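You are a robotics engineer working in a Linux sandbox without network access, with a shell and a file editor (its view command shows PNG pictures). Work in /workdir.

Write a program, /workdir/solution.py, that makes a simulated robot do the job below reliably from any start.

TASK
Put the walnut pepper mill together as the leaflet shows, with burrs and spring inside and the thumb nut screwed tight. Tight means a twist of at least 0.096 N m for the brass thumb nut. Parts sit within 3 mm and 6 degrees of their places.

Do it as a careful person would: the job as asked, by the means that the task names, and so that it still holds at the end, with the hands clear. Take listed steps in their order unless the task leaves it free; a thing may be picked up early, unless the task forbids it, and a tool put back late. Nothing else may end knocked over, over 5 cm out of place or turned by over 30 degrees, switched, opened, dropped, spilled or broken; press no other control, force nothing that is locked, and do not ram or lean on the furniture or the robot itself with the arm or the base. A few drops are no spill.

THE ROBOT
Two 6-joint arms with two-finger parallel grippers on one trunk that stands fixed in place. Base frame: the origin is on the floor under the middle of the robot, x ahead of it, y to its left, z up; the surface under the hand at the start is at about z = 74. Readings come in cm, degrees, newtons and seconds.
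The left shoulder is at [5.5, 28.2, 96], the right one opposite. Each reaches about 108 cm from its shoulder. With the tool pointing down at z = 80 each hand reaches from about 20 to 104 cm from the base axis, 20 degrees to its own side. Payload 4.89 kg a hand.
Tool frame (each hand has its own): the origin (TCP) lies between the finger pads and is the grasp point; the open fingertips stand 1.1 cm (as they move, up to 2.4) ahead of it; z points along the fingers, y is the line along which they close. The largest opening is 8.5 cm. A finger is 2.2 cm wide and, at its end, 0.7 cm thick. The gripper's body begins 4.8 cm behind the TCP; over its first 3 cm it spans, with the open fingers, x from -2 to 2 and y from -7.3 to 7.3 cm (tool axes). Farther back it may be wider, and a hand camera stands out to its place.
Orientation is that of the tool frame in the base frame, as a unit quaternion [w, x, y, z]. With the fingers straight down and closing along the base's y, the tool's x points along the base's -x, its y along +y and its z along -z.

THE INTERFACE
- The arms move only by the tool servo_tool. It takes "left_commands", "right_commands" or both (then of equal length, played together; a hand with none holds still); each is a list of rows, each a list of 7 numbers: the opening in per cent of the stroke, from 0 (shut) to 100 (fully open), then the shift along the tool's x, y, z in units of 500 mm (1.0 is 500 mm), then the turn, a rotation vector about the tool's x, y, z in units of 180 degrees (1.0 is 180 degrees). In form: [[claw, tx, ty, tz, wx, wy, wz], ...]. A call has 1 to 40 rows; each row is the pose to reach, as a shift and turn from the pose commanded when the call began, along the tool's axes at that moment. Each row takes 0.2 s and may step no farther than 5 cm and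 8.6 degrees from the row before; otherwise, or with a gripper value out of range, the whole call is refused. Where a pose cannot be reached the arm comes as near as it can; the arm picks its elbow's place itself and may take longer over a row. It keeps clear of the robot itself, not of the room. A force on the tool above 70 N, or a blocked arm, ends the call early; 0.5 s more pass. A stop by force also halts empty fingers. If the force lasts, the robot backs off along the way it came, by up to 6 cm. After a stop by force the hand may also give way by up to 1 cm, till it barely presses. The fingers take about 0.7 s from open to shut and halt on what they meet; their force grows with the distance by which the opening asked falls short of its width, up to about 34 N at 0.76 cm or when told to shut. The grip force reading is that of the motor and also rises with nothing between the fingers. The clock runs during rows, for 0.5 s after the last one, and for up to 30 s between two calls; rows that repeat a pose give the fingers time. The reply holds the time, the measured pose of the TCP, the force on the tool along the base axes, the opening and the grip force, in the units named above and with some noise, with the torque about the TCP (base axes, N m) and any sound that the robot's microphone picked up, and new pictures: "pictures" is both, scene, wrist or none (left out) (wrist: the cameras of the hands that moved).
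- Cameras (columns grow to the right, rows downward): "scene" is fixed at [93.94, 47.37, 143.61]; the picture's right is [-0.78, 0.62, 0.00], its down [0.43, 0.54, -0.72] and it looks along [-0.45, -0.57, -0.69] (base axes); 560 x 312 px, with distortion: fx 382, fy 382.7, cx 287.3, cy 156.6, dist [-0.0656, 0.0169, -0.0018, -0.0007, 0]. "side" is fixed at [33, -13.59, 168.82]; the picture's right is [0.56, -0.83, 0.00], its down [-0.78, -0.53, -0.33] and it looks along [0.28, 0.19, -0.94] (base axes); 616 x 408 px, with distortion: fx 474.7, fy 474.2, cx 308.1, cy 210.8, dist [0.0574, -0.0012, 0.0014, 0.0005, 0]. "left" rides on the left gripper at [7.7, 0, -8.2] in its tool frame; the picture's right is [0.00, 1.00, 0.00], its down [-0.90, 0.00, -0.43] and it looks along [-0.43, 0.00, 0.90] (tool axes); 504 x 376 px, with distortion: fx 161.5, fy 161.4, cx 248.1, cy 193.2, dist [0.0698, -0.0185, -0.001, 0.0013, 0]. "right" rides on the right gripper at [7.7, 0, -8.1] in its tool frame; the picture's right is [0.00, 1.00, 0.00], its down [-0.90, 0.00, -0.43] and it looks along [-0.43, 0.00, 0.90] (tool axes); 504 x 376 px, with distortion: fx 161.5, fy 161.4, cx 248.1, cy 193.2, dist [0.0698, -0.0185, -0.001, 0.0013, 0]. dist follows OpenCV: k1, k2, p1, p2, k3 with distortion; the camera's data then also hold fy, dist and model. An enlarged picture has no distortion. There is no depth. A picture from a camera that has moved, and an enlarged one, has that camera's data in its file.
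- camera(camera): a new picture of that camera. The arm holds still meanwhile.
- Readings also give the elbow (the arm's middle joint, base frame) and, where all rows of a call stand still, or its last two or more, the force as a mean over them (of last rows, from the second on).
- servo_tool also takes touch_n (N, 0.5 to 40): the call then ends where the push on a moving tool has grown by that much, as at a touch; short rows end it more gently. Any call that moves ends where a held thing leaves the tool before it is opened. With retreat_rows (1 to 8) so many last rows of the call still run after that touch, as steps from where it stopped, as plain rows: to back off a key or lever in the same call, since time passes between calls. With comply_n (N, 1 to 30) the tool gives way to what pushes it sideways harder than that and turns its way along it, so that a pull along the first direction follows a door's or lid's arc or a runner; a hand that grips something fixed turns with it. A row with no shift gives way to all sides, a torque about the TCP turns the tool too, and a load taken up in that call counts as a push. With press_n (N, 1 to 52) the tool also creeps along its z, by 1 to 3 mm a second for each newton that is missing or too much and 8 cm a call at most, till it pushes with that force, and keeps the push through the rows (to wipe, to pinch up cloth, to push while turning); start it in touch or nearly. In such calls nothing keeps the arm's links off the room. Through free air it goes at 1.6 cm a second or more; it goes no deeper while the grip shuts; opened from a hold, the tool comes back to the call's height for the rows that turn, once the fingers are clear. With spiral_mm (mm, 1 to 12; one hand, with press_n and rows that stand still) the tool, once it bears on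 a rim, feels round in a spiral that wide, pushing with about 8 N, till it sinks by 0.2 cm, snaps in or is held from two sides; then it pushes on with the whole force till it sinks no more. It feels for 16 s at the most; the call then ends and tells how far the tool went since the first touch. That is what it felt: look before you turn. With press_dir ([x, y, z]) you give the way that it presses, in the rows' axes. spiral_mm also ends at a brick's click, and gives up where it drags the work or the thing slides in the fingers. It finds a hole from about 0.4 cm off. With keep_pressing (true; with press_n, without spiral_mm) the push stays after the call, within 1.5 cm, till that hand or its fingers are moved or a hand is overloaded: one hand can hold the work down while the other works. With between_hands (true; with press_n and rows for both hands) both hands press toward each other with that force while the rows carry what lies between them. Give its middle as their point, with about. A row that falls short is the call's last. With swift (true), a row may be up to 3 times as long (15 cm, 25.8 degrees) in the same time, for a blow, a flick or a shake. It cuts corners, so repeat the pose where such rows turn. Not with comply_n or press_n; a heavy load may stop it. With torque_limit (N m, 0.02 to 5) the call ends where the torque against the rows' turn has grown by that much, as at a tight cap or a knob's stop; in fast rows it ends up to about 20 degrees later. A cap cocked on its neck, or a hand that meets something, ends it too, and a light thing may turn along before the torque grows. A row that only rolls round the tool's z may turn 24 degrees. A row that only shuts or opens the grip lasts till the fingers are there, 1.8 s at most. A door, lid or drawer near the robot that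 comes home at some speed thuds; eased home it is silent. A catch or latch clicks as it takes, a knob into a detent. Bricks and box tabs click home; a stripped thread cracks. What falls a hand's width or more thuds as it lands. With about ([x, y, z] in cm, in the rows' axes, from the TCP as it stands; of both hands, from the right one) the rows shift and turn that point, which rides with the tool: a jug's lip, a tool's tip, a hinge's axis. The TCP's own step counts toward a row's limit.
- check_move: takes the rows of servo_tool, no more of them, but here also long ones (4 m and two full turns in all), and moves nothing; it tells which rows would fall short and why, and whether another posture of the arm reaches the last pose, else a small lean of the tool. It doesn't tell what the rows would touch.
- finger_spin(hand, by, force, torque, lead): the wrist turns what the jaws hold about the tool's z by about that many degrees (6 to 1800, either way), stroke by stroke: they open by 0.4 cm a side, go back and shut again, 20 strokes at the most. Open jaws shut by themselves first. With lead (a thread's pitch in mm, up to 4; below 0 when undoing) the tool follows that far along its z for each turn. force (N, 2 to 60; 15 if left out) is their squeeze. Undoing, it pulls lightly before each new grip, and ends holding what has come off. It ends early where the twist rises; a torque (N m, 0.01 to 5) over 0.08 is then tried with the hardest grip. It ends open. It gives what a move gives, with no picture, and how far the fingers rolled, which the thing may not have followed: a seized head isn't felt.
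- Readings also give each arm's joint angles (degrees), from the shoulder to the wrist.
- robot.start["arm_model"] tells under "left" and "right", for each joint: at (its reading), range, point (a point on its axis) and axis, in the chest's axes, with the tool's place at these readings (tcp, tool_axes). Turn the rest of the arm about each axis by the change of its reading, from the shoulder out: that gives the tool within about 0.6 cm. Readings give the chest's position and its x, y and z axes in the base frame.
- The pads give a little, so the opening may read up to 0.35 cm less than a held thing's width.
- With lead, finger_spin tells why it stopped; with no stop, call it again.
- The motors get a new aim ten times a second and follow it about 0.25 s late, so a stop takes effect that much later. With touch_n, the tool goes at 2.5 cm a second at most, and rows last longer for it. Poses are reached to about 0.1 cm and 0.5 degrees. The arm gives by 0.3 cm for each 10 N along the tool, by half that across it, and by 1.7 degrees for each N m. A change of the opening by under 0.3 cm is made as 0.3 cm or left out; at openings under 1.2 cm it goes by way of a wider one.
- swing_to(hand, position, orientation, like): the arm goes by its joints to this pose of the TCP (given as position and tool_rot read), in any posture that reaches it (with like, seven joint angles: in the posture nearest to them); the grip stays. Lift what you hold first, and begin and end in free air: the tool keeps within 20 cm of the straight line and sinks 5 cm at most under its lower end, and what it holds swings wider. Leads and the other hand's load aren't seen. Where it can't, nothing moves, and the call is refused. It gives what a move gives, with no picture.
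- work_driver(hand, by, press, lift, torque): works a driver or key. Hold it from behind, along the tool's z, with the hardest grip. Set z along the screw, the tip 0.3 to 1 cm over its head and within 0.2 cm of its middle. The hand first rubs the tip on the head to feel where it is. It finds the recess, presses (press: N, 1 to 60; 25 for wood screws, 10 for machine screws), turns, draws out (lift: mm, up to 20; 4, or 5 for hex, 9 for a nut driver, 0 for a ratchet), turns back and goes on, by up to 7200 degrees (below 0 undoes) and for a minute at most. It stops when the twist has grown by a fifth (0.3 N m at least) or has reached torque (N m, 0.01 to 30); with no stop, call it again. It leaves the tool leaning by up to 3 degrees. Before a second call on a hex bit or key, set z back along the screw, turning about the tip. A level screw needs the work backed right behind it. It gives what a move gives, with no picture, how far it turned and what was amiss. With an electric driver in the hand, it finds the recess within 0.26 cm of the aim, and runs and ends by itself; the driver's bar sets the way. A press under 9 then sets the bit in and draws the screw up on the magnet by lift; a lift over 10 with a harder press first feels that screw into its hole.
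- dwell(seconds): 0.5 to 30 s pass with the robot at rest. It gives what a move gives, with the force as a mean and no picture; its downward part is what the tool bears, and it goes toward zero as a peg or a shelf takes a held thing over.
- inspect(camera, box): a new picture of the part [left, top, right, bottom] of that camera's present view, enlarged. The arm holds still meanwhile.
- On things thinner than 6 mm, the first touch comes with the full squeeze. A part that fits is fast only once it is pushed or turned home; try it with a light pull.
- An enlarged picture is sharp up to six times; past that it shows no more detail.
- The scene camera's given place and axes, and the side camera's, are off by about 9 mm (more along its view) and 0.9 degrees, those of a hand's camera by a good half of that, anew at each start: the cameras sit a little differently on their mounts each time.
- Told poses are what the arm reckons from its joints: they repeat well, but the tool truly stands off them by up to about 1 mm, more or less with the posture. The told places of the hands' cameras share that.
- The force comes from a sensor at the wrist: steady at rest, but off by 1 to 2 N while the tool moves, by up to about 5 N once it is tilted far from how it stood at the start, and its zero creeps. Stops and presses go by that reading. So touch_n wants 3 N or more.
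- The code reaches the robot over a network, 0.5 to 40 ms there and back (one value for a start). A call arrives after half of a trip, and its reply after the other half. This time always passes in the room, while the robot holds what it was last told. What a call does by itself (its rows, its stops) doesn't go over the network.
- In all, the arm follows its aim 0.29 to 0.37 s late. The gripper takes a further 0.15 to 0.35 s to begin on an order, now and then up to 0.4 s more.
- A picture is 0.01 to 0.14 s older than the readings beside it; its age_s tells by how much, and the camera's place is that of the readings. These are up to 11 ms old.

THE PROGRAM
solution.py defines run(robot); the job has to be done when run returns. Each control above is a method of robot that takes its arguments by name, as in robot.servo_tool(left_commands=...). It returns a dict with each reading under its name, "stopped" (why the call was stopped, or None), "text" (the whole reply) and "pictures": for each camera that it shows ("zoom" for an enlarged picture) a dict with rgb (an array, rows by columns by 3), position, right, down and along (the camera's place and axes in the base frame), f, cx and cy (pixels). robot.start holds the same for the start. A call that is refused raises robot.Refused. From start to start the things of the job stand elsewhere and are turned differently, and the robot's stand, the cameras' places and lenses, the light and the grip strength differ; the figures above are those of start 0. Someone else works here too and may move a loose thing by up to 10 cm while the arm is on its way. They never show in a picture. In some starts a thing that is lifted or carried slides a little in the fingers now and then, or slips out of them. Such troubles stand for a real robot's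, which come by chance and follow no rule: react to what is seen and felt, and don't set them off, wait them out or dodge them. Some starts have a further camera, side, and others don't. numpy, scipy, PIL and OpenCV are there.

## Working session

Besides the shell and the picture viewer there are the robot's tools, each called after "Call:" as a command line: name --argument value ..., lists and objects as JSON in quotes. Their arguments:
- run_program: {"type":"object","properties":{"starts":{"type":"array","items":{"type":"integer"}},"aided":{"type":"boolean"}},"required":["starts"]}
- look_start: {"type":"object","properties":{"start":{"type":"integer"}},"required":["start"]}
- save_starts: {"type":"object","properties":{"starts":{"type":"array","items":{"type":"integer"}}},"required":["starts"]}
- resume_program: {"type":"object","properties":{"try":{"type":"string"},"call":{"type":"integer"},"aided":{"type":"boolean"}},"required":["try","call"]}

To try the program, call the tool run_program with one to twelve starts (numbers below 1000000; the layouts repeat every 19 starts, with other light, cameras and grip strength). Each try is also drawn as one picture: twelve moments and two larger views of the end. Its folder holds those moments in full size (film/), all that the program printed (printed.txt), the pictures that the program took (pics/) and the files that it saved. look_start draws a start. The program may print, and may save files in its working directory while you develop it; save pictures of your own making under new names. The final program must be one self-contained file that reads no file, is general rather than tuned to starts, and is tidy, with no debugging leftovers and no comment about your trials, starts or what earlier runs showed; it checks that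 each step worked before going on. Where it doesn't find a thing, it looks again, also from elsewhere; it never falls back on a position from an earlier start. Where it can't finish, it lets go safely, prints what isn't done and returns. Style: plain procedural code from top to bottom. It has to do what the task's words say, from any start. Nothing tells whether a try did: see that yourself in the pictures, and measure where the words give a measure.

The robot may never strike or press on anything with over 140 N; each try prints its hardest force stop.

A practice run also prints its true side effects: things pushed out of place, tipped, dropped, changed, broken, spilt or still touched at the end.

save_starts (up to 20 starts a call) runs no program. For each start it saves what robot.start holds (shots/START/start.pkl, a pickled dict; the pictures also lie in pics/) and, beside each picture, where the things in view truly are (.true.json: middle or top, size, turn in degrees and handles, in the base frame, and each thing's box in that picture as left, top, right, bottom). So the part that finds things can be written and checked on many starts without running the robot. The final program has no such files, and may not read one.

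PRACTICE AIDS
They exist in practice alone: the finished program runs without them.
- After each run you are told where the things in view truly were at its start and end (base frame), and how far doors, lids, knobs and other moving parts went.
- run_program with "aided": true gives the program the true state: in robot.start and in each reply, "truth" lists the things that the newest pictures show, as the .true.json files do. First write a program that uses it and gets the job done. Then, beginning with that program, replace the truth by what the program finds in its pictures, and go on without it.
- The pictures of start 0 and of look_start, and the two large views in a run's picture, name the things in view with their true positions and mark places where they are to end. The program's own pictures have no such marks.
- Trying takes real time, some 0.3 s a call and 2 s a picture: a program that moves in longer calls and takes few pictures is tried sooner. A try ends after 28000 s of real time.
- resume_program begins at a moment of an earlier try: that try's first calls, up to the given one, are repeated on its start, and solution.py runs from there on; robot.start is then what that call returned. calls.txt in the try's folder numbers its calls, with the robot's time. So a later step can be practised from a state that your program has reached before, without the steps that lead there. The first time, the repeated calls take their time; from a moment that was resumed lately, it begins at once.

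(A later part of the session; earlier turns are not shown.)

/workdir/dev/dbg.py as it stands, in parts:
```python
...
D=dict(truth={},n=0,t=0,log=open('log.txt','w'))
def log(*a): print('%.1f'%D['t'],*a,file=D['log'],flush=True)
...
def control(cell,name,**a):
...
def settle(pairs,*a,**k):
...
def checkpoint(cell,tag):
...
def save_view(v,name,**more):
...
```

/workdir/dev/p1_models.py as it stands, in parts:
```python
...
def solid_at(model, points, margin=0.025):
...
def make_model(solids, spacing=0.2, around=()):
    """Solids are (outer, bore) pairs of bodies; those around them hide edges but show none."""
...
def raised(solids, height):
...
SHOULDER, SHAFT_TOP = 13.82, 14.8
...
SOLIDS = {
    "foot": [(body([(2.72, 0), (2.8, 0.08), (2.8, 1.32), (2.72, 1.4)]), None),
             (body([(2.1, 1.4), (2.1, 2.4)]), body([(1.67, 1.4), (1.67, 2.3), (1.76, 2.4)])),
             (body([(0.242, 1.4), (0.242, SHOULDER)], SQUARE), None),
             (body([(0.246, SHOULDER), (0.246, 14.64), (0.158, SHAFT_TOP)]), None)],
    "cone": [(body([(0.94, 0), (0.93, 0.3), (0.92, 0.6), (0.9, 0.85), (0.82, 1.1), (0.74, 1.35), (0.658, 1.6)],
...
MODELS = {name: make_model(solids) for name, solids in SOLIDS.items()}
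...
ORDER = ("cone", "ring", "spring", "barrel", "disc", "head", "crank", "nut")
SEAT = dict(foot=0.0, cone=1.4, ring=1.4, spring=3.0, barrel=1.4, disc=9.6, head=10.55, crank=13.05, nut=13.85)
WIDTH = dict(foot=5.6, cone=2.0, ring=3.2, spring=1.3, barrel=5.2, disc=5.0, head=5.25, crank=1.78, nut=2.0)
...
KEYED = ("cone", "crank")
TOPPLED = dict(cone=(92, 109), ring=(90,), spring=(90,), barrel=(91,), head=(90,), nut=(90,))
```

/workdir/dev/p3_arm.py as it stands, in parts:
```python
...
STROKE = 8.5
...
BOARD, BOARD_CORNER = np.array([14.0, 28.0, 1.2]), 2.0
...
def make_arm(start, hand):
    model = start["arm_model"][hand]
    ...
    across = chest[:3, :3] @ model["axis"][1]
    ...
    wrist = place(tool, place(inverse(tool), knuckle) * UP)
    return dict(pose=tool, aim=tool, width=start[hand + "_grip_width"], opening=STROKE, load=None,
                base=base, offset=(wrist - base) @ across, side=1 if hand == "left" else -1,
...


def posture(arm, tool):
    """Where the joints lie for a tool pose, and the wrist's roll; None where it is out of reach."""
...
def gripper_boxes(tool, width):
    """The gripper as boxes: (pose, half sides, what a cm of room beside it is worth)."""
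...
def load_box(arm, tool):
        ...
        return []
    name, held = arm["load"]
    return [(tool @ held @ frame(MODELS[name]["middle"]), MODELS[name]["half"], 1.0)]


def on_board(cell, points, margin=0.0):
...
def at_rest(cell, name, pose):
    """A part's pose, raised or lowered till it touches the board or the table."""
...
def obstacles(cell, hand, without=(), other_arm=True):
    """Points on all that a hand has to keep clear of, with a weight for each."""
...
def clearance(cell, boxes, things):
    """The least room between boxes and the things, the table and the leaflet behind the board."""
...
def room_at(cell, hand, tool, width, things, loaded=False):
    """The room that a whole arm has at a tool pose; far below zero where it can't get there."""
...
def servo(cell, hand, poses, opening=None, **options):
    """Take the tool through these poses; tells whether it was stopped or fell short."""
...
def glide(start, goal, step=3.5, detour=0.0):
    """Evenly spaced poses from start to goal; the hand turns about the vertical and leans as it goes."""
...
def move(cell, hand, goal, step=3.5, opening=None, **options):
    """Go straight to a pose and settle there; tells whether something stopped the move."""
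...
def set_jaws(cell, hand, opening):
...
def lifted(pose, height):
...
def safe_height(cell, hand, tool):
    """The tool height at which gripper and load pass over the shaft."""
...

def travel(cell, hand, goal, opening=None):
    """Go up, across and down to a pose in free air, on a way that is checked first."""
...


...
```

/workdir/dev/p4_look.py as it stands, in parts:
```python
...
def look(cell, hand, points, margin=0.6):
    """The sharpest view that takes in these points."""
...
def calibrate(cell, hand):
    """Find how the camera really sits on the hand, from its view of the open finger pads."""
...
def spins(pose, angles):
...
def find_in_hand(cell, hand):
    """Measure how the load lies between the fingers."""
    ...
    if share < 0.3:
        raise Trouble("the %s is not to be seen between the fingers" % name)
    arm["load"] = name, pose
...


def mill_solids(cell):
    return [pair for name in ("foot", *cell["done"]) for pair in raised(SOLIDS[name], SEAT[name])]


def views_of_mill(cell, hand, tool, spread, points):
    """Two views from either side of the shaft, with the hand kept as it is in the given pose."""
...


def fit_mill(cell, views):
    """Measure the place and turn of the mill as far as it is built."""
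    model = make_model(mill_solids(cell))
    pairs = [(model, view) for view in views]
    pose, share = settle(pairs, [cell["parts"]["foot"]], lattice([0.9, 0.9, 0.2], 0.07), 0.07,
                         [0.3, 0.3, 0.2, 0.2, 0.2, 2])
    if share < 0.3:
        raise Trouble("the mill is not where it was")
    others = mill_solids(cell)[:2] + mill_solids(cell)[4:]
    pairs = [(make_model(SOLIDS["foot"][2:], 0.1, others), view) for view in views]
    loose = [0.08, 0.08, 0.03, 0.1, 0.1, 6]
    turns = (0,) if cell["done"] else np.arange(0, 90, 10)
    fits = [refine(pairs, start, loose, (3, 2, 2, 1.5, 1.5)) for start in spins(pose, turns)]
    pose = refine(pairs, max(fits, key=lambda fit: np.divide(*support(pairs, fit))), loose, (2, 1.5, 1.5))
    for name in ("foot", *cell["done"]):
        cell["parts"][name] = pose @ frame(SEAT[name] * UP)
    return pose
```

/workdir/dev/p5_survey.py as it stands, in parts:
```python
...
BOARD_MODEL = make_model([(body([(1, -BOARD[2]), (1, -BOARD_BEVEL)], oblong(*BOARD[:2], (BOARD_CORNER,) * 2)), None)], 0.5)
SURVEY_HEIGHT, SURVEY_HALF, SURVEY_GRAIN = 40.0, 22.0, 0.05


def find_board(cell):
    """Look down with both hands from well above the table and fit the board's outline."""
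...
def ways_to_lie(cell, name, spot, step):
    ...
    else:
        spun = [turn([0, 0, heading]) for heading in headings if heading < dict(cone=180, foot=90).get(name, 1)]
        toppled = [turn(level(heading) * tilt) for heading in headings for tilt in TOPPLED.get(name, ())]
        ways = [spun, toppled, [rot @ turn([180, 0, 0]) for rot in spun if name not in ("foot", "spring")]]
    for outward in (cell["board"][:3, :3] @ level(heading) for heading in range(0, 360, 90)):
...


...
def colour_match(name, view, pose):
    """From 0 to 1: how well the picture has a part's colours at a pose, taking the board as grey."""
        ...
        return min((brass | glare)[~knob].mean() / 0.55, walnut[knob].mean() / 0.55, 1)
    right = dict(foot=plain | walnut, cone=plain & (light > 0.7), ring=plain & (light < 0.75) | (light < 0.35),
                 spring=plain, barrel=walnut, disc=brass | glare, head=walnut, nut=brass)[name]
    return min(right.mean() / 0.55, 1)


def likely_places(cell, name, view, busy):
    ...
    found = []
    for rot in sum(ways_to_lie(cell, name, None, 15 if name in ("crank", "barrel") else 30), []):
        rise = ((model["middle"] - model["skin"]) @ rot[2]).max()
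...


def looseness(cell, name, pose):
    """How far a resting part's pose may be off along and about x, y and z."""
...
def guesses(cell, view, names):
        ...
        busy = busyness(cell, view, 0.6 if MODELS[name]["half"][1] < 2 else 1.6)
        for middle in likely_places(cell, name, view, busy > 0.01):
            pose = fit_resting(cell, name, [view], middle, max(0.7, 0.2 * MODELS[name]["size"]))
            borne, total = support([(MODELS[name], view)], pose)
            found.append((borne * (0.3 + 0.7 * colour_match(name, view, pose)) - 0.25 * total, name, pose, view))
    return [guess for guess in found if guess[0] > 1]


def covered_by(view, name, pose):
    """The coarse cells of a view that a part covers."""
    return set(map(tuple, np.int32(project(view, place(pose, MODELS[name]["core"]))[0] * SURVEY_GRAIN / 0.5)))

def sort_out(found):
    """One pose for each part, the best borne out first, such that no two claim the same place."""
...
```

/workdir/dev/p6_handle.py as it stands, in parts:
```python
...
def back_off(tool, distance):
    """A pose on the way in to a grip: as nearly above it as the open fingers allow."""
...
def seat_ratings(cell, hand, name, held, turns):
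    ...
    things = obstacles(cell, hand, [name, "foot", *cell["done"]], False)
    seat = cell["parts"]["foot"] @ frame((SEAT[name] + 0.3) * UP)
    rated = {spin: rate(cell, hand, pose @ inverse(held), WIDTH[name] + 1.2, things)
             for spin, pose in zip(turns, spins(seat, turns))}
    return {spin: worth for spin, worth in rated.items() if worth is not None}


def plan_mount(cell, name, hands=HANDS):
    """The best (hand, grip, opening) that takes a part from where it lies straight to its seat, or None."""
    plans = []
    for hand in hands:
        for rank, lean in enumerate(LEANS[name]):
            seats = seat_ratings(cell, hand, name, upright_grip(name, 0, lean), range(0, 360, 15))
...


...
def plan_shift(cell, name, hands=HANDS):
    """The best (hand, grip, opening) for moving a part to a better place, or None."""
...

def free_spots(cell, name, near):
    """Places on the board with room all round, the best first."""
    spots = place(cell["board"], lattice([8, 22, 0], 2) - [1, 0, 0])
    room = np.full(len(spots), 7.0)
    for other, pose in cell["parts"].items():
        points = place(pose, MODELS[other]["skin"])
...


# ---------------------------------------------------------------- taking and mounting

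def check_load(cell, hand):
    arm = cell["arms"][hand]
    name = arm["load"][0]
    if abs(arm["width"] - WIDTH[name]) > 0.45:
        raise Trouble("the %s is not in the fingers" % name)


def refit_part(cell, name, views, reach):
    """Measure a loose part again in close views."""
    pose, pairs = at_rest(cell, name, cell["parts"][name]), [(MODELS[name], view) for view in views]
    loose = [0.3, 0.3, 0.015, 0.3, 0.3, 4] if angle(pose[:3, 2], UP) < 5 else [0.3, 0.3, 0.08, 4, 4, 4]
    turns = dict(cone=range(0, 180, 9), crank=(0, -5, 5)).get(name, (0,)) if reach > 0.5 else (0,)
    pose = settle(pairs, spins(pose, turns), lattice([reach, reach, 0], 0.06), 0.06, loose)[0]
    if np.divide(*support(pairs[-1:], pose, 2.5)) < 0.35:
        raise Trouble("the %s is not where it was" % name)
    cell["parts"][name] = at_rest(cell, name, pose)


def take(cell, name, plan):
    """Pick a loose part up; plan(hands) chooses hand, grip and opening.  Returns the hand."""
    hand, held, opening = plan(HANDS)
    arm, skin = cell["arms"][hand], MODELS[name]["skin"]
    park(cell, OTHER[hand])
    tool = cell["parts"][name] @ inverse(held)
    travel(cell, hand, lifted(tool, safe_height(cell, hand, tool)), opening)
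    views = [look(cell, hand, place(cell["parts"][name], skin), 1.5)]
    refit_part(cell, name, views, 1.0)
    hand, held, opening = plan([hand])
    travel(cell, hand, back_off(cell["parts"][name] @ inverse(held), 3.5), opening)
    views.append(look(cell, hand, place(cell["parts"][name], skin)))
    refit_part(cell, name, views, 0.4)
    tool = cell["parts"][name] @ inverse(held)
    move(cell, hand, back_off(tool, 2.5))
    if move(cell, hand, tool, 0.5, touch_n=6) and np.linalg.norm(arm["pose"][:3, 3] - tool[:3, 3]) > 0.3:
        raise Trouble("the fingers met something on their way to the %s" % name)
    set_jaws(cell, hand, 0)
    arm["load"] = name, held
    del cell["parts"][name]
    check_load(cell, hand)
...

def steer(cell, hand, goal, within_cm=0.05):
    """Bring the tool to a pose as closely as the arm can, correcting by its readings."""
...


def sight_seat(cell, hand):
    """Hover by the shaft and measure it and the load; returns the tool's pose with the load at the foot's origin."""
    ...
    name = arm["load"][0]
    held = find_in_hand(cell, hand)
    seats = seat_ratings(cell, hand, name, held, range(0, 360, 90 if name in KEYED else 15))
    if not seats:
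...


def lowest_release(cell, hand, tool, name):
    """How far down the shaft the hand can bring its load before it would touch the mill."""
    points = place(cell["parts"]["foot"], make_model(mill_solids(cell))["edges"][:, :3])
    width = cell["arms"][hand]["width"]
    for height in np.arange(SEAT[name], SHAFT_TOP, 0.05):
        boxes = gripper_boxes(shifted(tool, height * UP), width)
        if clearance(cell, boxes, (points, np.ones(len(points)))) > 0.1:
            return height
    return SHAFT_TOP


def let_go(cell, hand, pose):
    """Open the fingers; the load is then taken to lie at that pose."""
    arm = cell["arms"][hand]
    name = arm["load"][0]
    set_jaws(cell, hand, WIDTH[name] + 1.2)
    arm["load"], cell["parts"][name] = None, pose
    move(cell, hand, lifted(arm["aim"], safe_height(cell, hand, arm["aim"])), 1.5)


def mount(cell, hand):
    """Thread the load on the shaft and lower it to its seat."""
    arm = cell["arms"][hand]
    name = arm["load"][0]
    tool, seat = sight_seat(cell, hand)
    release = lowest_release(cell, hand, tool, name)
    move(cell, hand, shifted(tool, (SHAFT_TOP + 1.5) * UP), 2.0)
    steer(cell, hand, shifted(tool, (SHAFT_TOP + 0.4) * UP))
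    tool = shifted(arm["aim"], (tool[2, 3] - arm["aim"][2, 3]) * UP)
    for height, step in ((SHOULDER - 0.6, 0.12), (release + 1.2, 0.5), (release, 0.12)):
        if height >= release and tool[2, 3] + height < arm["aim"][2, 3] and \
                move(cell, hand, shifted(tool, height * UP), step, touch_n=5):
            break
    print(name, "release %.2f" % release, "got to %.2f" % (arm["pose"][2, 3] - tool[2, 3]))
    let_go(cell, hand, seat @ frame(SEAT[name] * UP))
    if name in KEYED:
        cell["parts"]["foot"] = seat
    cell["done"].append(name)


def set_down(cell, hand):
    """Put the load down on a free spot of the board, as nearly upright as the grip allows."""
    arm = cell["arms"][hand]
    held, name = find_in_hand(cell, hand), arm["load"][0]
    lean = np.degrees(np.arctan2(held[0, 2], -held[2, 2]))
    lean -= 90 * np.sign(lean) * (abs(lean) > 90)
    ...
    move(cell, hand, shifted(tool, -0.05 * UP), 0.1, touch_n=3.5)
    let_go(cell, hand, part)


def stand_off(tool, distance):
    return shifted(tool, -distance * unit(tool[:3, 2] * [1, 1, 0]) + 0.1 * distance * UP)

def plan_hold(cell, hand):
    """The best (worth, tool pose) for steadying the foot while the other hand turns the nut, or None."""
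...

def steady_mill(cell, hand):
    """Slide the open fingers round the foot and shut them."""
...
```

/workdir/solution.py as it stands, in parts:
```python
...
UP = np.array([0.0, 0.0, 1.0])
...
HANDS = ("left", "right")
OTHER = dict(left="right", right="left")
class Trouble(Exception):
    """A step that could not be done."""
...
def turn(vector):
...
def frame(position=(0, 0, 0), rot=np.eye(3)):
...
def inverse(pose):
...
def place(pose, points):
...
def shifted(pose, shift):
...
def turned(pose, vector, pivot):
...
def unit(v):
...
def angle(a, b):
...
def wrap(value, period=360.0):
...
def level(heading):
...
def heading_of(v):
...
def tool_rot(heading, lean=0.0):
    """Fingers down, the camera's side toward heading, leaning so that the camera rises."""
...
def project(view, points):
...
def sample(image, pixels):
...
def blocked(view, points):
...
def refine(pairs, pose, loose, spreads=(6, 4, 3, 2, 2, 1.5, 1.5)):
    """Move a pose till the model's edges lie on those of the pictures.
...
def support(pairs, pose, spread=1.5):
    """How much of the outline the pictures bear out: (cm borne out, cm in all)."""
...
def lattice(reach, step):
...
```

View /workdir/pics/s.png

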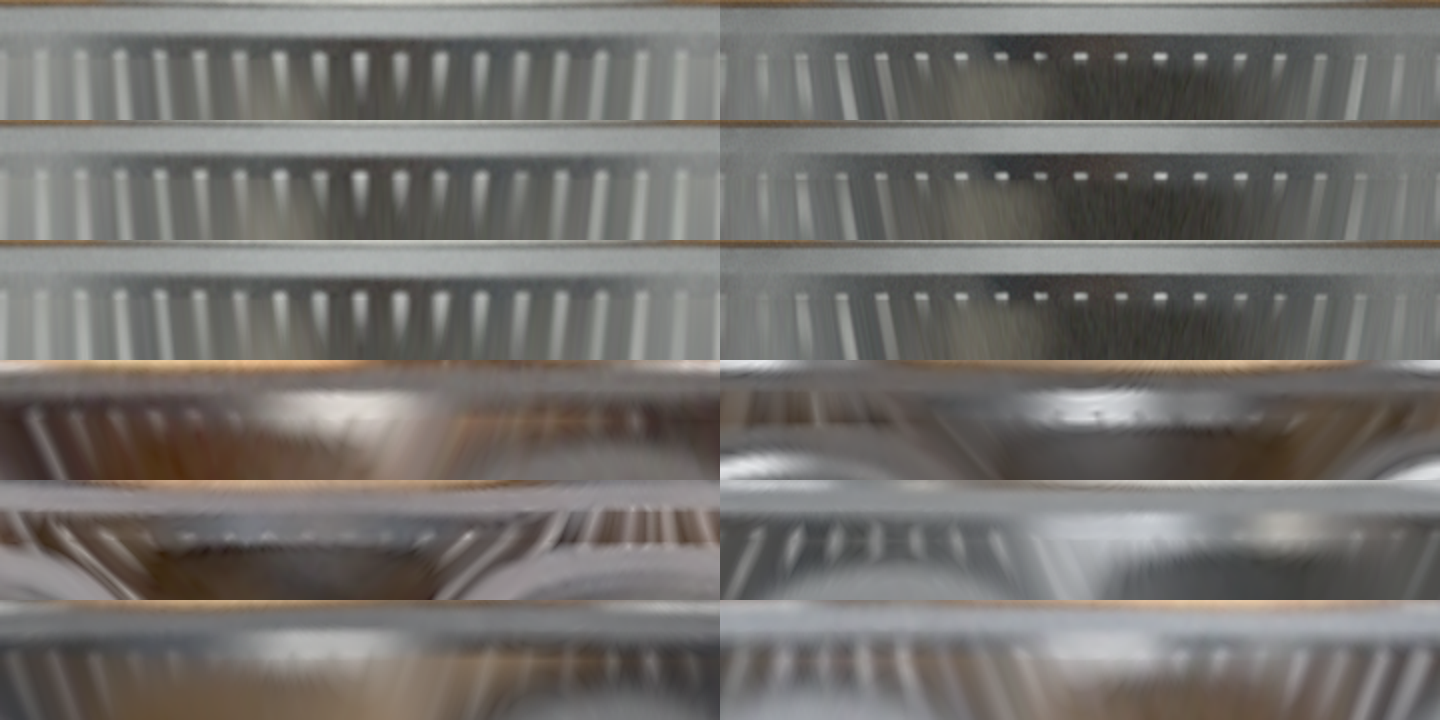

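```bash
cd /workdir/dev; python - <<'E'
# ---- models
s=open('p1_models.py').read()
s=s.replace('TOPPLED = dict(cone=','TOPPLED = dict(foot=(100,), cone=')
s=s.rstrip('\n')+'''
PITCH_MM, TIGHT = 0.8, 0.096

# The mill at each stage of the work, as one shape.
STAGES = ("foot", *("mill with " + name for name in ORDER))
for count in range(1, len(STAGES)):
    MODELS[STAGES[count]] = make_model([pair for part in ("foot", *ORDER[:count])
                                        for pair in raised(SOLIDS[part], SEAT[part])])


'''
open('p1_models.py','w').write(s)

# ---- arm
s=open('p3_arm.py').read()
a=s.index('def travel'); 
s=s[:a]+'''def rise(cell, hand):
    arm = cell["arms"][hand]
    height = safe_height(cell, hand, arm["aim"])
    if arm["aim"][2, 3] < height - 0.1 and move(cell, hand, lifted(arm["aim"], height), 1.5):
        raise Trouble("the %s hand was stopped on its way up" % hand)


def travel(cell, hand, goal, opening=None):
    """Go up, across and, feeling the way, down to a pose in free air, on a way that is checked first."""
    arm = cell["arms"][hand]
    start, things = arm["aim"], obstacles(cell, hand)
    width = max(arm["width"], opening or 0)
    lowest = max(safe_height(cell, hand, start), safe_height(cell, hand, goal))
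    for height, detour in ((lowest + extra, detour) for extra in (0, 7) for detour in (0, 360)):
        up, over = lifted(start, height), lifted(goal, height)
        across, down = glide(up, over, detour=detour), glide(over, goal, 1.0)
        stances = [posture(arm, pose) for pose in across + down]
        if None in stances or np.abs(np.diff([stance["roll"] for stance in stances])).max() > 90:
            continue
        if all(room_at(cell, hand, pose, width, things, True) > 0.1 for pose in across + down):
            if up[2, 3] > start[2, 3] + 0.1 and servo(cell, hand, glide(start, up, 1.5)) or \\
                    servo(cell, hand, across + [over], opening) or \\
                    over[2, 3] > goal[2, 3] and servo(cell, hand, down + [goal], touch_n=10):
                raise Trouble("the %s hand was stopped on its way" % hand)
            return
    raise Trouble("the %s hand has no free way" % hand)


def park(cell, hand):
    arm = cell["arms"][hand]
    rest = frame([46, 46 * arm["side"], cell["board"][2, 3] + 30], tool_rot(180))
    if np.linalg.norm(arm["pose"][:3, 3] - rest[:3, 3]) > 2 and not arm["steadies"]:
        travel(cell, hand, rest)


'''
s=s.replace('opening=STROKE, load=None,','opening=STROKE, load=None, steadies=False,')
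open('p3_arm.py','w').write(s)

# ---- look
s=open('p4_look.py').read()
a=s.index('def mill_solids'); b=s.index('def views_of_mill')
s=s[:a]+'''def mill_name(cell):
    return STAGES[len(cell["done"])]


def put_mill(cell, foot):
    for name in ("foot", *cell["done"]):
        cell["parts"][name] = foot @ frame(SEAT[name] * UP)


def on_shaft(cell, name):
    if name == "foot" or name not in cell["parts"]:
        return False
    x, y, z = place(inverse(cell["parts"]["foot"]), cell["parts"][name][:3, 3])
    return np.hypot(x, y) < 0.8 and z > 1


def lose(cell, name, last_seen):
    """Note that a part has to be looked for again."""
    cell["missing"][name] = np.array(last_seen)
    return Trouble("the %s is not where it should be" % name)


'''+s[b:]
a=s.index('def fit_mill')
s=s[:a]+'''def fit_mill(cell, views):
    """Measure the place and turn of the mill as far as it is built."""
    model = MODELS[mill_name(cell)]
    pose, share = settle([(model, view) for view in views], [cell["parts"]["foot"]], lattice([0.9, 0.9, 0.2], 0.07), 0.07,
                         [0.3, 0.3, 0.2, 0.2, 0.2, 2])
    if share < 0.3:
        raise lose(cell, "foot", cell["parts"]["foot"][:3, 3])
    shaft = make_model(model["solids"][2:4], 0.1, model["solids"][:2] + model["solids"][4:])
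    pairs = [(shaft, view) for view in views]
    loose = [0.08, 0.08, 0.03, 0.1, 0.1, 6]
    turns = (0,) if cell["done"] else np.arange(0, 90, 10)
    fits = [refine(pairs, start, loose, (3, 2, 2, 1.5, 1.5)) for start in spins(pose, turns)]
    pose = refine(pairs, max(fits, key=lambda fit: np.divide(*support(pairs, fit))), loose, (2, 1.5, 1.5))
    put_mill(cell, pose)
    return pose


def find_on_shaft(cell, hand, name):
    """Look from both sides for a part on the shaft; gives its height over its seat, or None if it isn't there."""
    foot, arm = cell["parts"]["foot"], cell["arms"][hand]
    model = make_model(raised(SOLIDS[name], SEAT[name]), around=MODELS[mill_name(cell)]["solids"])
    points = place(foot, np.r_[model["skin"], model["skin"] + 2 * UP])
    pairs = [(model, view) for view in views_of_mill(cell, hand, arm["aim"], 0.5, points)]
    sagging = turned(foot, 8 * foot[:3, 1], place(foot, [2.0, 0, SEAT[name]]))
    starts, loose = [foot] + [sagging] * (name == "crank"), [0.15, 0.15, 0.2, 2, 2, 5]
    travel_left = max(SHAFT_TOP - SEAT[name], 1) / 2
    near = settle(pairs, starts, lattice([0.25, 0.25, 0.15], 0.07), 0.07, loose)
    wide = settle(pairs, starts, lattice([0.25, 0.25, travel_left], 0.07) + travel_left * UP, 0.07, loose)
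    pose, share = wide if wide[1] > near[1] + 0.1 else near
    if share < 0.3:
        return None
    cell["parts"][name] = pose @ frame(SEAT[name] * UP)
    return cell["parts"][name][2, 3] - foot[2, 3] - SEAT[name]


'''
s=s.replace('''        raise Trouble("the %s is not to be seen between the fingers" % name)''','''        raise Trouble("the %s is not to be seen between the fingers" % name)''')
open('p4_look.py','w').write(s)

# ---- survey
s=open('p5_survey.py').read()
s=s.replace('''        spun = [turn([0, 0, heading]) for heading in headings if heading < dict(cone=180, foot=90).get(name, 1)]
''','''        period = 360 if name in STAGES[-2:] else 90 if name in STAGES else 180 if name == "cone" else 1
        spun = [turn([0, 0, heading]) for heading in headings if heading < period]
''').replace('if name not in ("foot", "spring")]]','if name not in (*STAGES, "spring")]]')
s=s.replace('''    right = dict(foot=plain | walnut, cone=plain & (light > 0.7), ring=plain & (light < 0.75) | (light < 0.35),
                 spring=plain, barrel=walnut, disc=brass | glare, head=walnut, nut=brass)[name]
''','''    right = dict(cone=plain & (light > 0.7), ring=plain & (light < 0.75) | (light < 0.35), spring=plain,
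                 barrel=walnut, disc=brass | glare, head=walnut, nut=brass).get(name, plain | walnut)
''')
s=s.replace('15 if name in ("crank", "barrel") else 30','15 if model["size"] > 6.5 else 30')
s=s.replace('busy > 0.01)','busy > 0.015)')
s=s.replace('''            borne, total = support([(MODELS[name], view)], pose)
            found.append((borne * (0.3 + 0.7 * colour_match(name, view, pose)) - 0.25 * total, name, pose, view))
    return [guess for guess in found if guess[0] > 1]
''','''            borne, total = support([(MODELS[name], view)], pose)
            borne *= 0.3 + 0.7 * colour_match(name, view, pose)
            borne *= min(sample(busy, project(view, place(pose, MODELS[name]["core"]))[0][None]).max() / 0.03, 1)
            in_front = place(inverse(cell["board"]), place(pose, MODELS[name]["middle"]))[0] < BOARD[0] + 1
            if borne > 0.33 * total and in_front:
                found.append((borne - 0.25 * total, name, pose, view))
    return found
''')
s=s.rstrip('\n')+'''


def survey(cell):
    """Look the table over and place all loose parts anew, from one station after another till none is missing."""
    mill = mill_name(cell)
    in_hand = [arm["load"][0] for arm in cell["arms"].values() if arm["load"]]
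    names = [mill] + [name for name in ORDER if name not in in_hand + cell["done"] and not on_shaft(cell, name)]
    stations = list(place(cell["board"], [[x, y, 0] for x, y in STATIONS]))
    stations[2:2] = [spot for spot in cell["missing"].values() if spot is not None][:1]
    found = []
    for count, middle in enumerate(stations):
        hand = HANDS[int(middle[1] < cell["board"][1, 3])]
        try:
            found += guesses(cell, overview(cell, OTHER[hand] if cell["arms"][hand]["load"] else hand, middle), names)
        except Trouble as trouble:
            print(trouble)
        doubts = [sum(name == other and np.linalg.norm(pose[:3, 3] - spot) < 1.5 for other, spot in cell["mistakes"])
                  for _, name, pose, _ in found]
        last = count == len(stations) - 1
        parts = sort_out([(guess[0] / (1 + doubt), *guess[1:]) for guess, doubt in zip(found, doubts) if last or doubt < 2])
        parts = {"foot" if name == mill else name: pose for name, pose in parts.items()}
        if count > 0 and all(name in parts for name in cell["missing"]):
            break
    if "foot" not in cell["missing"]:
        parts.pop("foot", None)
    cell["parts"].update(parts)
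    if "foot" in parts:
        put_mill(cell, parts["foot"])
    cell["missing"] = {name: spot for name, spot in cell["missing"].items() if name not in parts}


def teeth_showing(views, pose):
    """Whether the ring's top has the light tips of its teeth: 1 if so, -1 if not, 0 if the views don't show it."""
    bearings = np.radians(np.arange(360))
    circle, ripples = np.c_[np.cos(bearings), np.sin(bearings), np.zeros(360)], []
    for view in views:
        eye, tips = place(inverse(pose), view["pose"][:3, 3]), 1.11 * circle + 1.66 * UP
        sight = tips[:, None] + unit(eye - tips)[:, None] * np.linspace(0.15, 4, 25)[:, None]
        clear = ~solid_at(MODELS["ring"], sight).any(1) & ~blocked(view, place(pose, tips))
        for radius in np.arange(1.02, 1.21, 0.03) if clear.mean() > 0.3 and eye[2] > 4 else ():
            light = sample(view["image"], project(view, place(pose, radius * circle + 1.65 * UP))[0][None])[0].sum(1) + 1
            ripple = light / np.convolve(np.r_[light[-10:], light, light[:9]], np.ones(20) / 20, "valid") - 1
            ripples.append(2 * abs((ripple * np.exp(18j * bearings))[clear].mean()))
    return np.sign(max(ripples) - 0.1) if ripples else 0


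def ring_way_up(cell, views, pose, expected):
    """The ring's outline is the same at both ends: choose the end by its teeth, or else as expected."""
    ends = [pose, pose @ frame(1.8 * UP, turn([180, 0, 0]))]
    trusted = cell["ring_flips"] < 2
    pose = max(ends, key=lambda end: 2 * trusted * teeth_showing(views, end) + 0.5 * end[:3, 2] @ expected[:3, 2])
    cell["ring_flips"] += pose[2, 2] < -0.5 < expected[2, 2]
    return pose


'''
s=s.replace('SURVEY_GRAIN = 40.0, 22.0, 0.05\n','''SURVEY_GRAIN = 40.0, 22.0, 0.05
STATIONS = ((-6, 16), (-6, -16), (-1, 0), (-22, 18), (-22, -18), (-6, 36), (-6, -36))
''')
open('p5_survey.py','w').write(s)

# ---- handling
s=open('p6_handle.py').read()
a=s.index('# ---------------------------------------------------------------- taking and mounting')
h=s.index('def stand_off'); k=s.index('def steady_mill')
hold=s[h:k]
head=s[:a]
head=head.replace('''    seat = cell["parts"]["foot"] @ frame((SEAT[name] + 0.3) * UP)
''','''    seat = cell["parts"]["foot"] @ frame((SEAT[name] + 0.3) * UP)
    if name == "crank" and cell["crank_headings"]:
        turns = [spin for spin in turns
                 if np.abs(wrap(heading_of(seat[:3, 0]) + spin - np.array(cell["crank_headings"]))).min() < 45]
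''')
head=head.replace('''    plans = []
    for hand in hands:
        for rank''','''    plans = []
    for hand in hands if angle(cell["parts"][name][:3, 2], UP) < 40 else ():
        for rank''')
head=head.replace('def free_spots(cell, name, near):\n    """Places on the board with room all round, the best first."""\n    spots = place(cell["board"], lattice([8, 22, 0], 2) - [1, 0, 0])\n',
 'def free_spots(cell, name, near):\n    """Places on the board with room all round, a little way from where a part was, the best first."""\n    spots = place(cell["board"], lattice([8, 22, 0], 2) - [1, 0, 0])\n    spots = spots[np.linalg.norm((spots - near)[:, :2], axis=1) > 4]\n')
head+=hold+'''def crank_headings(cell):
    """The ways in which the crank may point so that a hand can still steady the mill for the nut."""
    headings = []
    for foot in spins(cell["parts"]["foot"], (0, 90, 180, 270)):
        built = dict(cell, parts={name: foot @ frame(SEAT[name] * UP) for name in ("foot", *ORDER[:-1])})
        if any(plan_hold(built, hand) for hand in HANDS):
            headings.append(heading_of(foot[:3, 0]))
    return headings


'''
open('p6_handle.py','w').write(head)
old=s
steer=old[old.index('def steer'):old.index('def sight_seat')]
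sight=old[old.index('def sight_seat'):old.index('def lowest_release')]
setdown=old[old.index('def set_down'):old.index('def stand_off')]
setdown=setdown.replace('''    held, name = find_in_hand(cell, hand), arm["load"][0]
''','''    name, held = arm["load"]
''').replace('''    let_go(cell, hand, part)
''','''    check_load(cell, hand)
    let_go(cell, hand, part)
''')
open('p7_work.py','w').write('''# ---------------------------------------------------------------- taking and mounting

HOPS = [radius * level(heading) for radius in (0.15, 0.3) for heading in (0, 180, 120, 300, 240, 60)]


def check_load(cell, hand):
    arm = cell["arms"][hand]
    name = arm["load"][0]
    if abs(arm["width"] - WIDTH[name]) > 0.45:
        raise Trouble("the %s is not in the fingers as it should be" % name)


def measure_part(cell, name, views):
    """Measure a loose part in close views: in the first one, every way that it may lie is tried again."""
    model, expected = MODELS[name], cell["parts"][name]
    pairs = [(model, view) for view in views]
    if len(views) == 1:
        pose = fit_resting(cell, name, views, place(expected, model["middle"]), 1.0)
    else:
        pose = settle(pairs, [expected], lattice([0.4, 0.4, 0], 0.06), 0.06, looseness(cell, name, expected))[0]
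    if np.divide(*support(pairs[-1:], pose, 2.5)) < 0.35:
        cell["mistakes"].append((name, expected[:3, 3]))
        raise lose(cell, name, expected[:3, 3])
    if name == "ring" and len(views) > 1:
        pose = ring_way_up(cell, views, pose, expected)
    elif name == "ring" and pose[:3, 2] @ expected[:3, 2] < 0:
        pose = pose @ frame(1.8 * UP, turn([180, 0, 0]))
    cell["parts"][name] = at_rest(cell, name, pose)


def grasp(cell, name, plan, hands):
    """Close a hand on a part; plan chooses hand, grip and opening.  Gives the hand, or None if no plan holds."""
    views, held = [], None
    for height in (30, 3.5):
        chosen = plan(cell, name, hands)
        if chosen is None:
            return None
        hand, held, opening = chosen
        hands, arm, before = [hand], cell["arms"][hand], cell["parts"][name]
        park(cell, OTHER[hand])
        tool = before @ inverse(held)
        travel(cell, hand, lifted(tool, safe_height(cell, hand, tool)) if height > 10 else back_off(tool, height), opening)
        if not on_shaft(cell, name):
            views.append(look(cell, hand, place(before, MODELS[name]["skin"]), 1.5 if height > 10 else 0.6))
            measure_part(cell, name, views)
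    if angle(before[:3, 2], cell["parts"][name][:3, 2]) > 20:
        return None
    tool = cell["parts"][name] @ inverse(held)
    move(cell, hand, back_off(tool, 2.5), 1.0)
    if move(cell, hand, tool, 0.5, touch_n=6) and np.linalg.norm(arm["pose"][:3, 3] - tool[:3, 3]) > 0.3:
        raise Trouble("the fingers met something on their way to the %s" % name)
    set_jaws(cell, hand, 0)
    if abs(arm["width"] - WIDTH[name]) > 0.45:
        set_jaws(cell, hand, opening)
        raise lose(cell, name, before[:3, 3])
    arm["load"] = name, held
    del cell["parts"][name]
    return hand


def take(cell, name, plan, hands=HANDS):
    hand = grasp(cell, name, plan, hands)
    if hand:
        move(cell, hand, shifted(cell["arms"][hand]["aim"], 2.5 * UP), 0.8)
        check_load(cell, hand)
        find_in_hand(cell, hand)
    return hand


def let_go(cell, hand, pose):
    """Open the fingers and lift the hand; the load is then taken to lie at that pose."""
    arm = cell["arms"][hand]
    name = arm["load"][0]
    set_jaws(cell, hand, WIDTH[name] + 1.2)
    arm["load"], cell["parts"][name] = None, pose
    rise(cell, hand)


'''+setdown+'''def shift(cell, name):
    """Move a part to a handier place, or a quarter turn nearer to upright."""
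    if plan_shift(cell, name) is None:
        raise Trouble("no hand can get at the %s" % name)
    hand = take(cell, name, plan_shift)
    if hand:
        set_down(cell, hand)


'''+steer+sight.replace('''    held = find_in_hand(cell, hand)
''','''    held = arm["load"][1]
''').replace('''    name = arm["load"][0]
    held = arm["load"][1]
''','''    name, held = arm["load"]
''')+'''def lowest_release(cell, hand, tool, name):
    """How far down the shaft the hand can bring its load before it would touch the mill."""
    points = place(cell["parts"]["foot"], MODELS[mill_name(cell)]["edges"][:, :3])
    width = cell["arms"][hand]["width"]
    for height in np.arange(SEAT[name], SHAFT_TOP, 0.05):
        boxes = gripper_boxes(shifted(tool, height * UP), width)
        if clearance(cell, boxes, (points, np.ones(len(points)))) > 0.1:
            return height
    return SHAFT_TOP


def thread(cell, hand, tool, seat, goal, slack):
    """Lower the load down the shaft to a height, by touch; where it catches, lift it a little and try close by."""
    arm = cell["arms"][hand]
    name = arm["load"][0]
    move(cell, hand, shifted(tool, (SHAFT_TOP + 1.5) * UP), 2.0)
    steer(cell, hand, shifted(tool, (SHAFT_TOP + 0.4) * UP))
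    check_load(cell, hand)
    line = centred = shifted(arm["aim"], (tool[2, 3] - arm["aim"][2, 3]) * UP)
    for count, hop in enumerate(HOPS):
        for height, step in ((SHOULDER - 0.6, 0.1), (goal + 1.2, 0.5), (goal, 0.1)):
            if goal <= height < arm["aim"][2, 3] - tool[2, 3] and move(cell, hand, shifted(line, height * UP), step, touch_n=4):
                break
        check_load(cell, hand)
        reached = arm["pose"][2, 3] - tool[2, 3]
        if reached < goal + slack + 0.02 * count:
            return
        on_corners = name in KEYED and abs(reached - SHOULDER) < 0.35
        line = turned(centred, (-1) ** count * 12 * (1 + count // 2 % 3) * UP, seat[:3, 3]) if on_corners else shifted(centred, hop)
        move(cell, hand, shifted(arm["aim"], 0.4 * UP), 0.2)
        move(cell, hand, shifted(line, (reached + 0.4) * UP))
    raise Trouble("the %s catches on the shaft" % name)


def confirm(cell, hand, name):
    """See that a part is on its seat, and count it as done."""
    height = find_on_shaft(cell, hand, name)
    if height is None:
        raise lose(cell, name, cell["parts"].pop(name)[:3, 3])
    if height > dict(spring=0.7, crank=0.6).get(name, 0.27):
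        raise Trouble("the %s has not gone down to its seat" % name)
    cell["done"].append(name)
    put_mill(cell, cell["parts"]["foot"])


def mount(cell, hand):
    """Thread the load on the shaft and leave it on its seat."""
    name = cell["arms"][hand]["load"][0]
    tool, seat = sight_seat(cell, hand)
    release = lowest_release(cell, hand, tool, name)
    if release > SEAT[name] + 1.6:
        raise Trouble("the %s can't be brought down to its seat with this grip" % name)
    if name in KEYED:
        put_mill(cell, seat)
    thread(cell, hand, tool, seat, release, 0.2)
    let_go(cell, hand, seat @ frame(SEAT[name] * UP))
    confirm(cell, hand, name)


# ---------------------------------------------------------------- the nut

def steady_mill(cell, hand):
    """Slide the open fingers round the foot and shut them."""
    arm, (_, tool) = cell["arms"][hand], plan_hold(cell, hand)
    park(cell, OTHER[hand])
    travel(cell, hand, stand_off(tool, 8), STROKE)
    arm["steadies"] = True
    if move(cell, hand, tool, 0.5, touch_n=6) and np.linalg.norm(arm["pose"][:3, 3] - tool[:3, 3]) > 0.3:
        raise lose(cell, "foot", cell["parts"]["foot"][:3, 3])
    set_jaws(cell, hand, WIDTH["foot"] + 0.6)
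    set_jaws(cell, hand, 0)
    if abs(arm["width"] - WIDTH["foot"]) > 0.45:
        raise lose(cell, "foot", cell["parts"]["foot"][:3, 3])


def leave_mill(cell, hand):
    arm = cell["arms"][hand]
    set_jaws(cell, hand, STROKE)
    move(cell, hand, stand_off(arm["aim"], 8), 1.0)
    arm["steadies"] = False


def spin_nut(cell, hand, by):
    """Turn the nut stroke by stroke and roll the open hand back; tells whether the twist rose."""
    arm = cell["arms"][hand]
    reply = control(cell, "finger_spin", hand=hand, by=by, force=20, torque=1.9 * TIGHT, lead=PITCH_MM * np.sign(by))
    arm["aim"], roll = arm["pose"], reply[hand + "_joint angles"][6] * arm["side"]
    set_jaws(cell, hand, WIDTH["nut"] + 1.0)
    servo(cell, hand, spins(arm["aim"], np.linspace(0, roll, 2 + int(abs(roll) / 8))))
    return bool(reply["stopped"])


def twist_felt(cell, hand):
    return np.mean([control(cell, "dwell", seconds=0.5)[hand + "_wrist_torque"][2] for _ in range(5)])


def prove_twist(cell, hand):
    """Turn the nut on in small steps with the hardest grip; gives the twist that it has stood."""
    arm = cell["arms"][hand]
    at_ease, twists = twist_felt(cell, hand), [0.0]
    set_jaws(cell, hand, 0)
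    check_load(cell, hand)
    while len(twists) < 9 and twists[-1] < 1.8 * TIGHT:
        servo(cell, hand, spins(arm["aim"], (2, 2)))
        twists.append(twist_felt(cell, hand) - at_ease)
    set_jaws(cell, hand, WIDTH["nut"] + 1.0)
    return max(twists)


def screw_down(cell, hand):
    """Run the nut down its thread and tighten it; a nut that binds early is backed off and started again."""
    arm = cell["arms"][hand]
    for count in range(8):
        bound = spin_nut(cell, hand, 1080)
        height = (arm["pose"] @ arm["load"][1])[2, 3] - cell["parts"]["foot"][2, 3]
        if bound or count >= 2:
            if bound and height > SEAT["nut"] + 0.35 and count < 4:
                spin_nut(cell, hand, -180)
                continue
            twist = prove_twist(cell, hand)
            if twist > 1.3 * TIGHT:
                print("the nut stands a twist of %.2f N m" % twist)
                return
    raise Trouble("the nut does not come tight")


def fasten(cell):
    """One hand steadies the foot while the other puts the nut on and screws it tight; tells whether that was done."""
    hands = [hand for hand in HANDS if plan_hold(cell, OTHER[hand])]
    if not hands:
        raise Trouble("no hand has room to steady the mill")
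    if on_shaft(cell, "nut"):
        steady_mill(cell, OTHER[hands[0]])
        hand = grasp(cell, "nut", plan_mount, hands[:1])
        if hand is None:
            raise Trouble("no hand can get at the nut")
    else:
        if plan_mount(cell, "nut", hands) is None:
            return shift(cell, "nut")
        hand = take(cell, "nut", plan_mount, hands)
        if hand is None:
            return False
        steady_mill(cell, OTHER[hand])
        thread(cell, hand, *sight_seat(cell, hand), SEAT["nut"] + 0.1, 0.6)
    cell["arms"][hand]["screwing"] = True
    screw_down(cell, hand)
    let_go(cell, hand, cell["parts"]["foot"] @ frame(SEAT["nut"] * UP))
    park(cell, hand)
    leave_mill(cell, OTHER[hand])
    park(cell, OTHER[hand])
    confirm(cell, hand, "nut")
    return True


''')
open('p8_main.py','w').write('''# ---------------------------------------------------------------- the job

def free_hands(cell):
    """Lift both hands clear; a hand keeps only a load that it still has firmly and that is free."""
    for hand, arm in cell["arms"].items():
        if arm["load"]:
            name, held = arm["load"]
            if arm.pop("screwing", False) or arm["opening"] > 0 or arm["width"] < 0.8:
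                set_jaws(cell, hand, WIDTH[name] + 1.2)
                arm["load"], cell["missing"][name] = None, (arm["pose"] @ held)[:3, 3]
        if not arm["steadies"]:
            rise(cell, hand)
    for hand, arm in cell["arms"].items():
        if arm["steadies"]:
            park(cell, OTHER[hand])
            leave_mill(cell, hand)
            rise(cell, hand)


def recover(cell, name):
    """After a mishap: free the hands, find out where things are, and put down what is still held."""
    free_hands(cell)
    spot = cell["missing"].get(name)
    if spot is not None and name != "foot" and "foot" not in cell["missing"] and name not in cell["parts"] \\
            and np.linalg.norm((spot - cell["parts"]["foot"][:3, 3])[:2]) < 3:
        hand = min(HANDS, key=lambda each: np.linalg.norm(cell["arms"][each]["pose"][:3, 3] - spot))
        park(cell, OTHER[hand])
        if find_on_shaft(cell, hand, name) is not None:
            del cell["missing"][name]
    if cell["missing"] or not on_shaft(cell, name):
        survey(cell)
    for hand, arm in cell["arms"].items():
        if arm["load"] and "foot" not in cell["missing"]:
            set_down(cell, hand)


def stands_well(cell):
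    """Whether the foot stands flat, clear of the board's edge, and where both hands can work on it."""
    foot = cell["parts"]["foot"]
    flat = angle(foot[:3, 2], UP) < 4 and on_board(cell, foot[:3, 3], -2) == on_board(cell, foot[:3, 3], 2.5)
    return flat and len(crank_headings(cell)) >= 3


def advance(cell, name):
    """Take the next step with a part; tells whether the part is done."""
    if name in cell["missing"] or "foot" in cell["missing"]:
        raise Trouble("the %s has not been found" % (name if name in cell["missing"] else "mill"))
    if not cell["done"] and not stands_well(cell):
        return shift(cell, "foot")
    if name == "nut":
        return fasten(cell)
    if name == "crank":
        cell["crank_headings"] = crank_headings(cell)
    if plan_mount(cell, name) is None:
        return shift(cell, name)
    hand = take(cell, name, plan_mount)
    if hand:
        mount(cell, hand)
    return bool(hand)


def put_on(cell, name):
    troubled = False
    for _ in range(14):
        try:
            if troubled:
                recover(cell, name)
            troubled = False
            if advance(cell, name):
                print("the %s is on" % name)
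                return
        except Trouble as trouble:
            print(trouble)
            troubled = True
    raise Trouble("the %s could not be put on" % name)


def run(robot):
    cell = dict(robot=robot, arms={hand: make_arm(robot.start, hand) for hand in HANDS}, parts={}, done=[],
                missing=dict.fromkeys(SEAT), mistakes=[], ring_flips=0, crank_headings=[])
    try:
        for hand in HANDS:
            calibrate(cell, hand)
        find_board(cell)
        survey(cell)
        for name in ORDER:
            put_on(cell, name)
        for hand in HANDS:
            park(cell, hand)
        print("the mill is put together")
    except (Trouble, robot.Refused) as trouble:
        print(trouble)
        print("not done:", ", ".join(name for name in ORDER if name not in cell["done"]))
''')
E
cat > r6.py <<'E'
_print=print
def print(*a):
    log('PRINT',*a)
    if not (str(a[0]).startswith('the ') and str(a[0]).endswith(' is on')): _print('%.0f #%d'%(D['t'],D['calls']),*a)
_advance=advance
def advance(cell,name):
    checkpoint(cell,name); return _advance(cell,name)
_overview=overview
def overview(cell,hand,middle):
    D['nosave']=1
    try: v=_overview(cell,hand,middle)
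    finally: D['nosave']=0
    save_view(v,'mos_%d'%D['calls'],board=cell['board'],covered=np.packbits(v['rgb'].sum(2)>0),arms=cell['arms']); return v
_guesses=guesses
def guesses(*a):
    D['quiet']=1; g=_guesses(*a); D['quiet']=0
    log('guesses',' '.join('%s %.0f %s t%.0f;'%(n,w,np.round(place(p,MODELS[n]['middle']),1),angle(p[:3,2],UP)) for w,n,p,v in g)); return g
_fit_resting=fit_resting
def fit_resting(cell,name,views,*a):
    q=D.get('quiet'); D['quiet']=1; p=_fit_resting(cell,name,views,*a); D['quiet']=q
    if not q:
        s=np.divide(*support([(MODELS[name],v) for v in views],p))
        log('   rest',name,[v['id'] for v in views],'%.2f'%s,p[:3,3],'z',p[:3,2],'yaw %.1f'%heading_of(p[:3,0]))
        D.setdefault('fits',[]).append((name,[(v.get('id'),v['pose']) for v in views],p,s))
    return p
def wrapped(fn):
    def f(cell,*a):
        r=fn(cell,*a); log('==',fn.__name__,[x for x in a if isinstance(x,(str,float))],'->',r if np.ndim(r)==0 else ''); return r
    return f
for _n in ('find_on_shaft','lowest_release','shift','calibrate','prove_twist','spin_nut','stands_well'): globals()[_n]=wrapped(globals()[_n])
_teeth=teeth_showing
def teeth_showing(*a):
    r=_teeth(*a); log('teeth',r); return r
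E
./mk.sh p[0-9]_*.py dbg.py r6.py; python -m pyflakes ../solution.py 2>&1 | head; python -c "
import time;t=time.time();exec(open('../solution.py').read());_print(time.time()-t)"; wc -l p*.py
```

```text
python3.13: No module named pyflakes
2.7325515747070312
   92 p0_head.py
  137 p1_models.py
  170 p2_fit.py
  254 p3_arm.py
  152 p4_look.py
  252 p5_survey.py
  159 p6_handle.py
  302 p7_work.py
   93 p8_main.py
 1611 total
```

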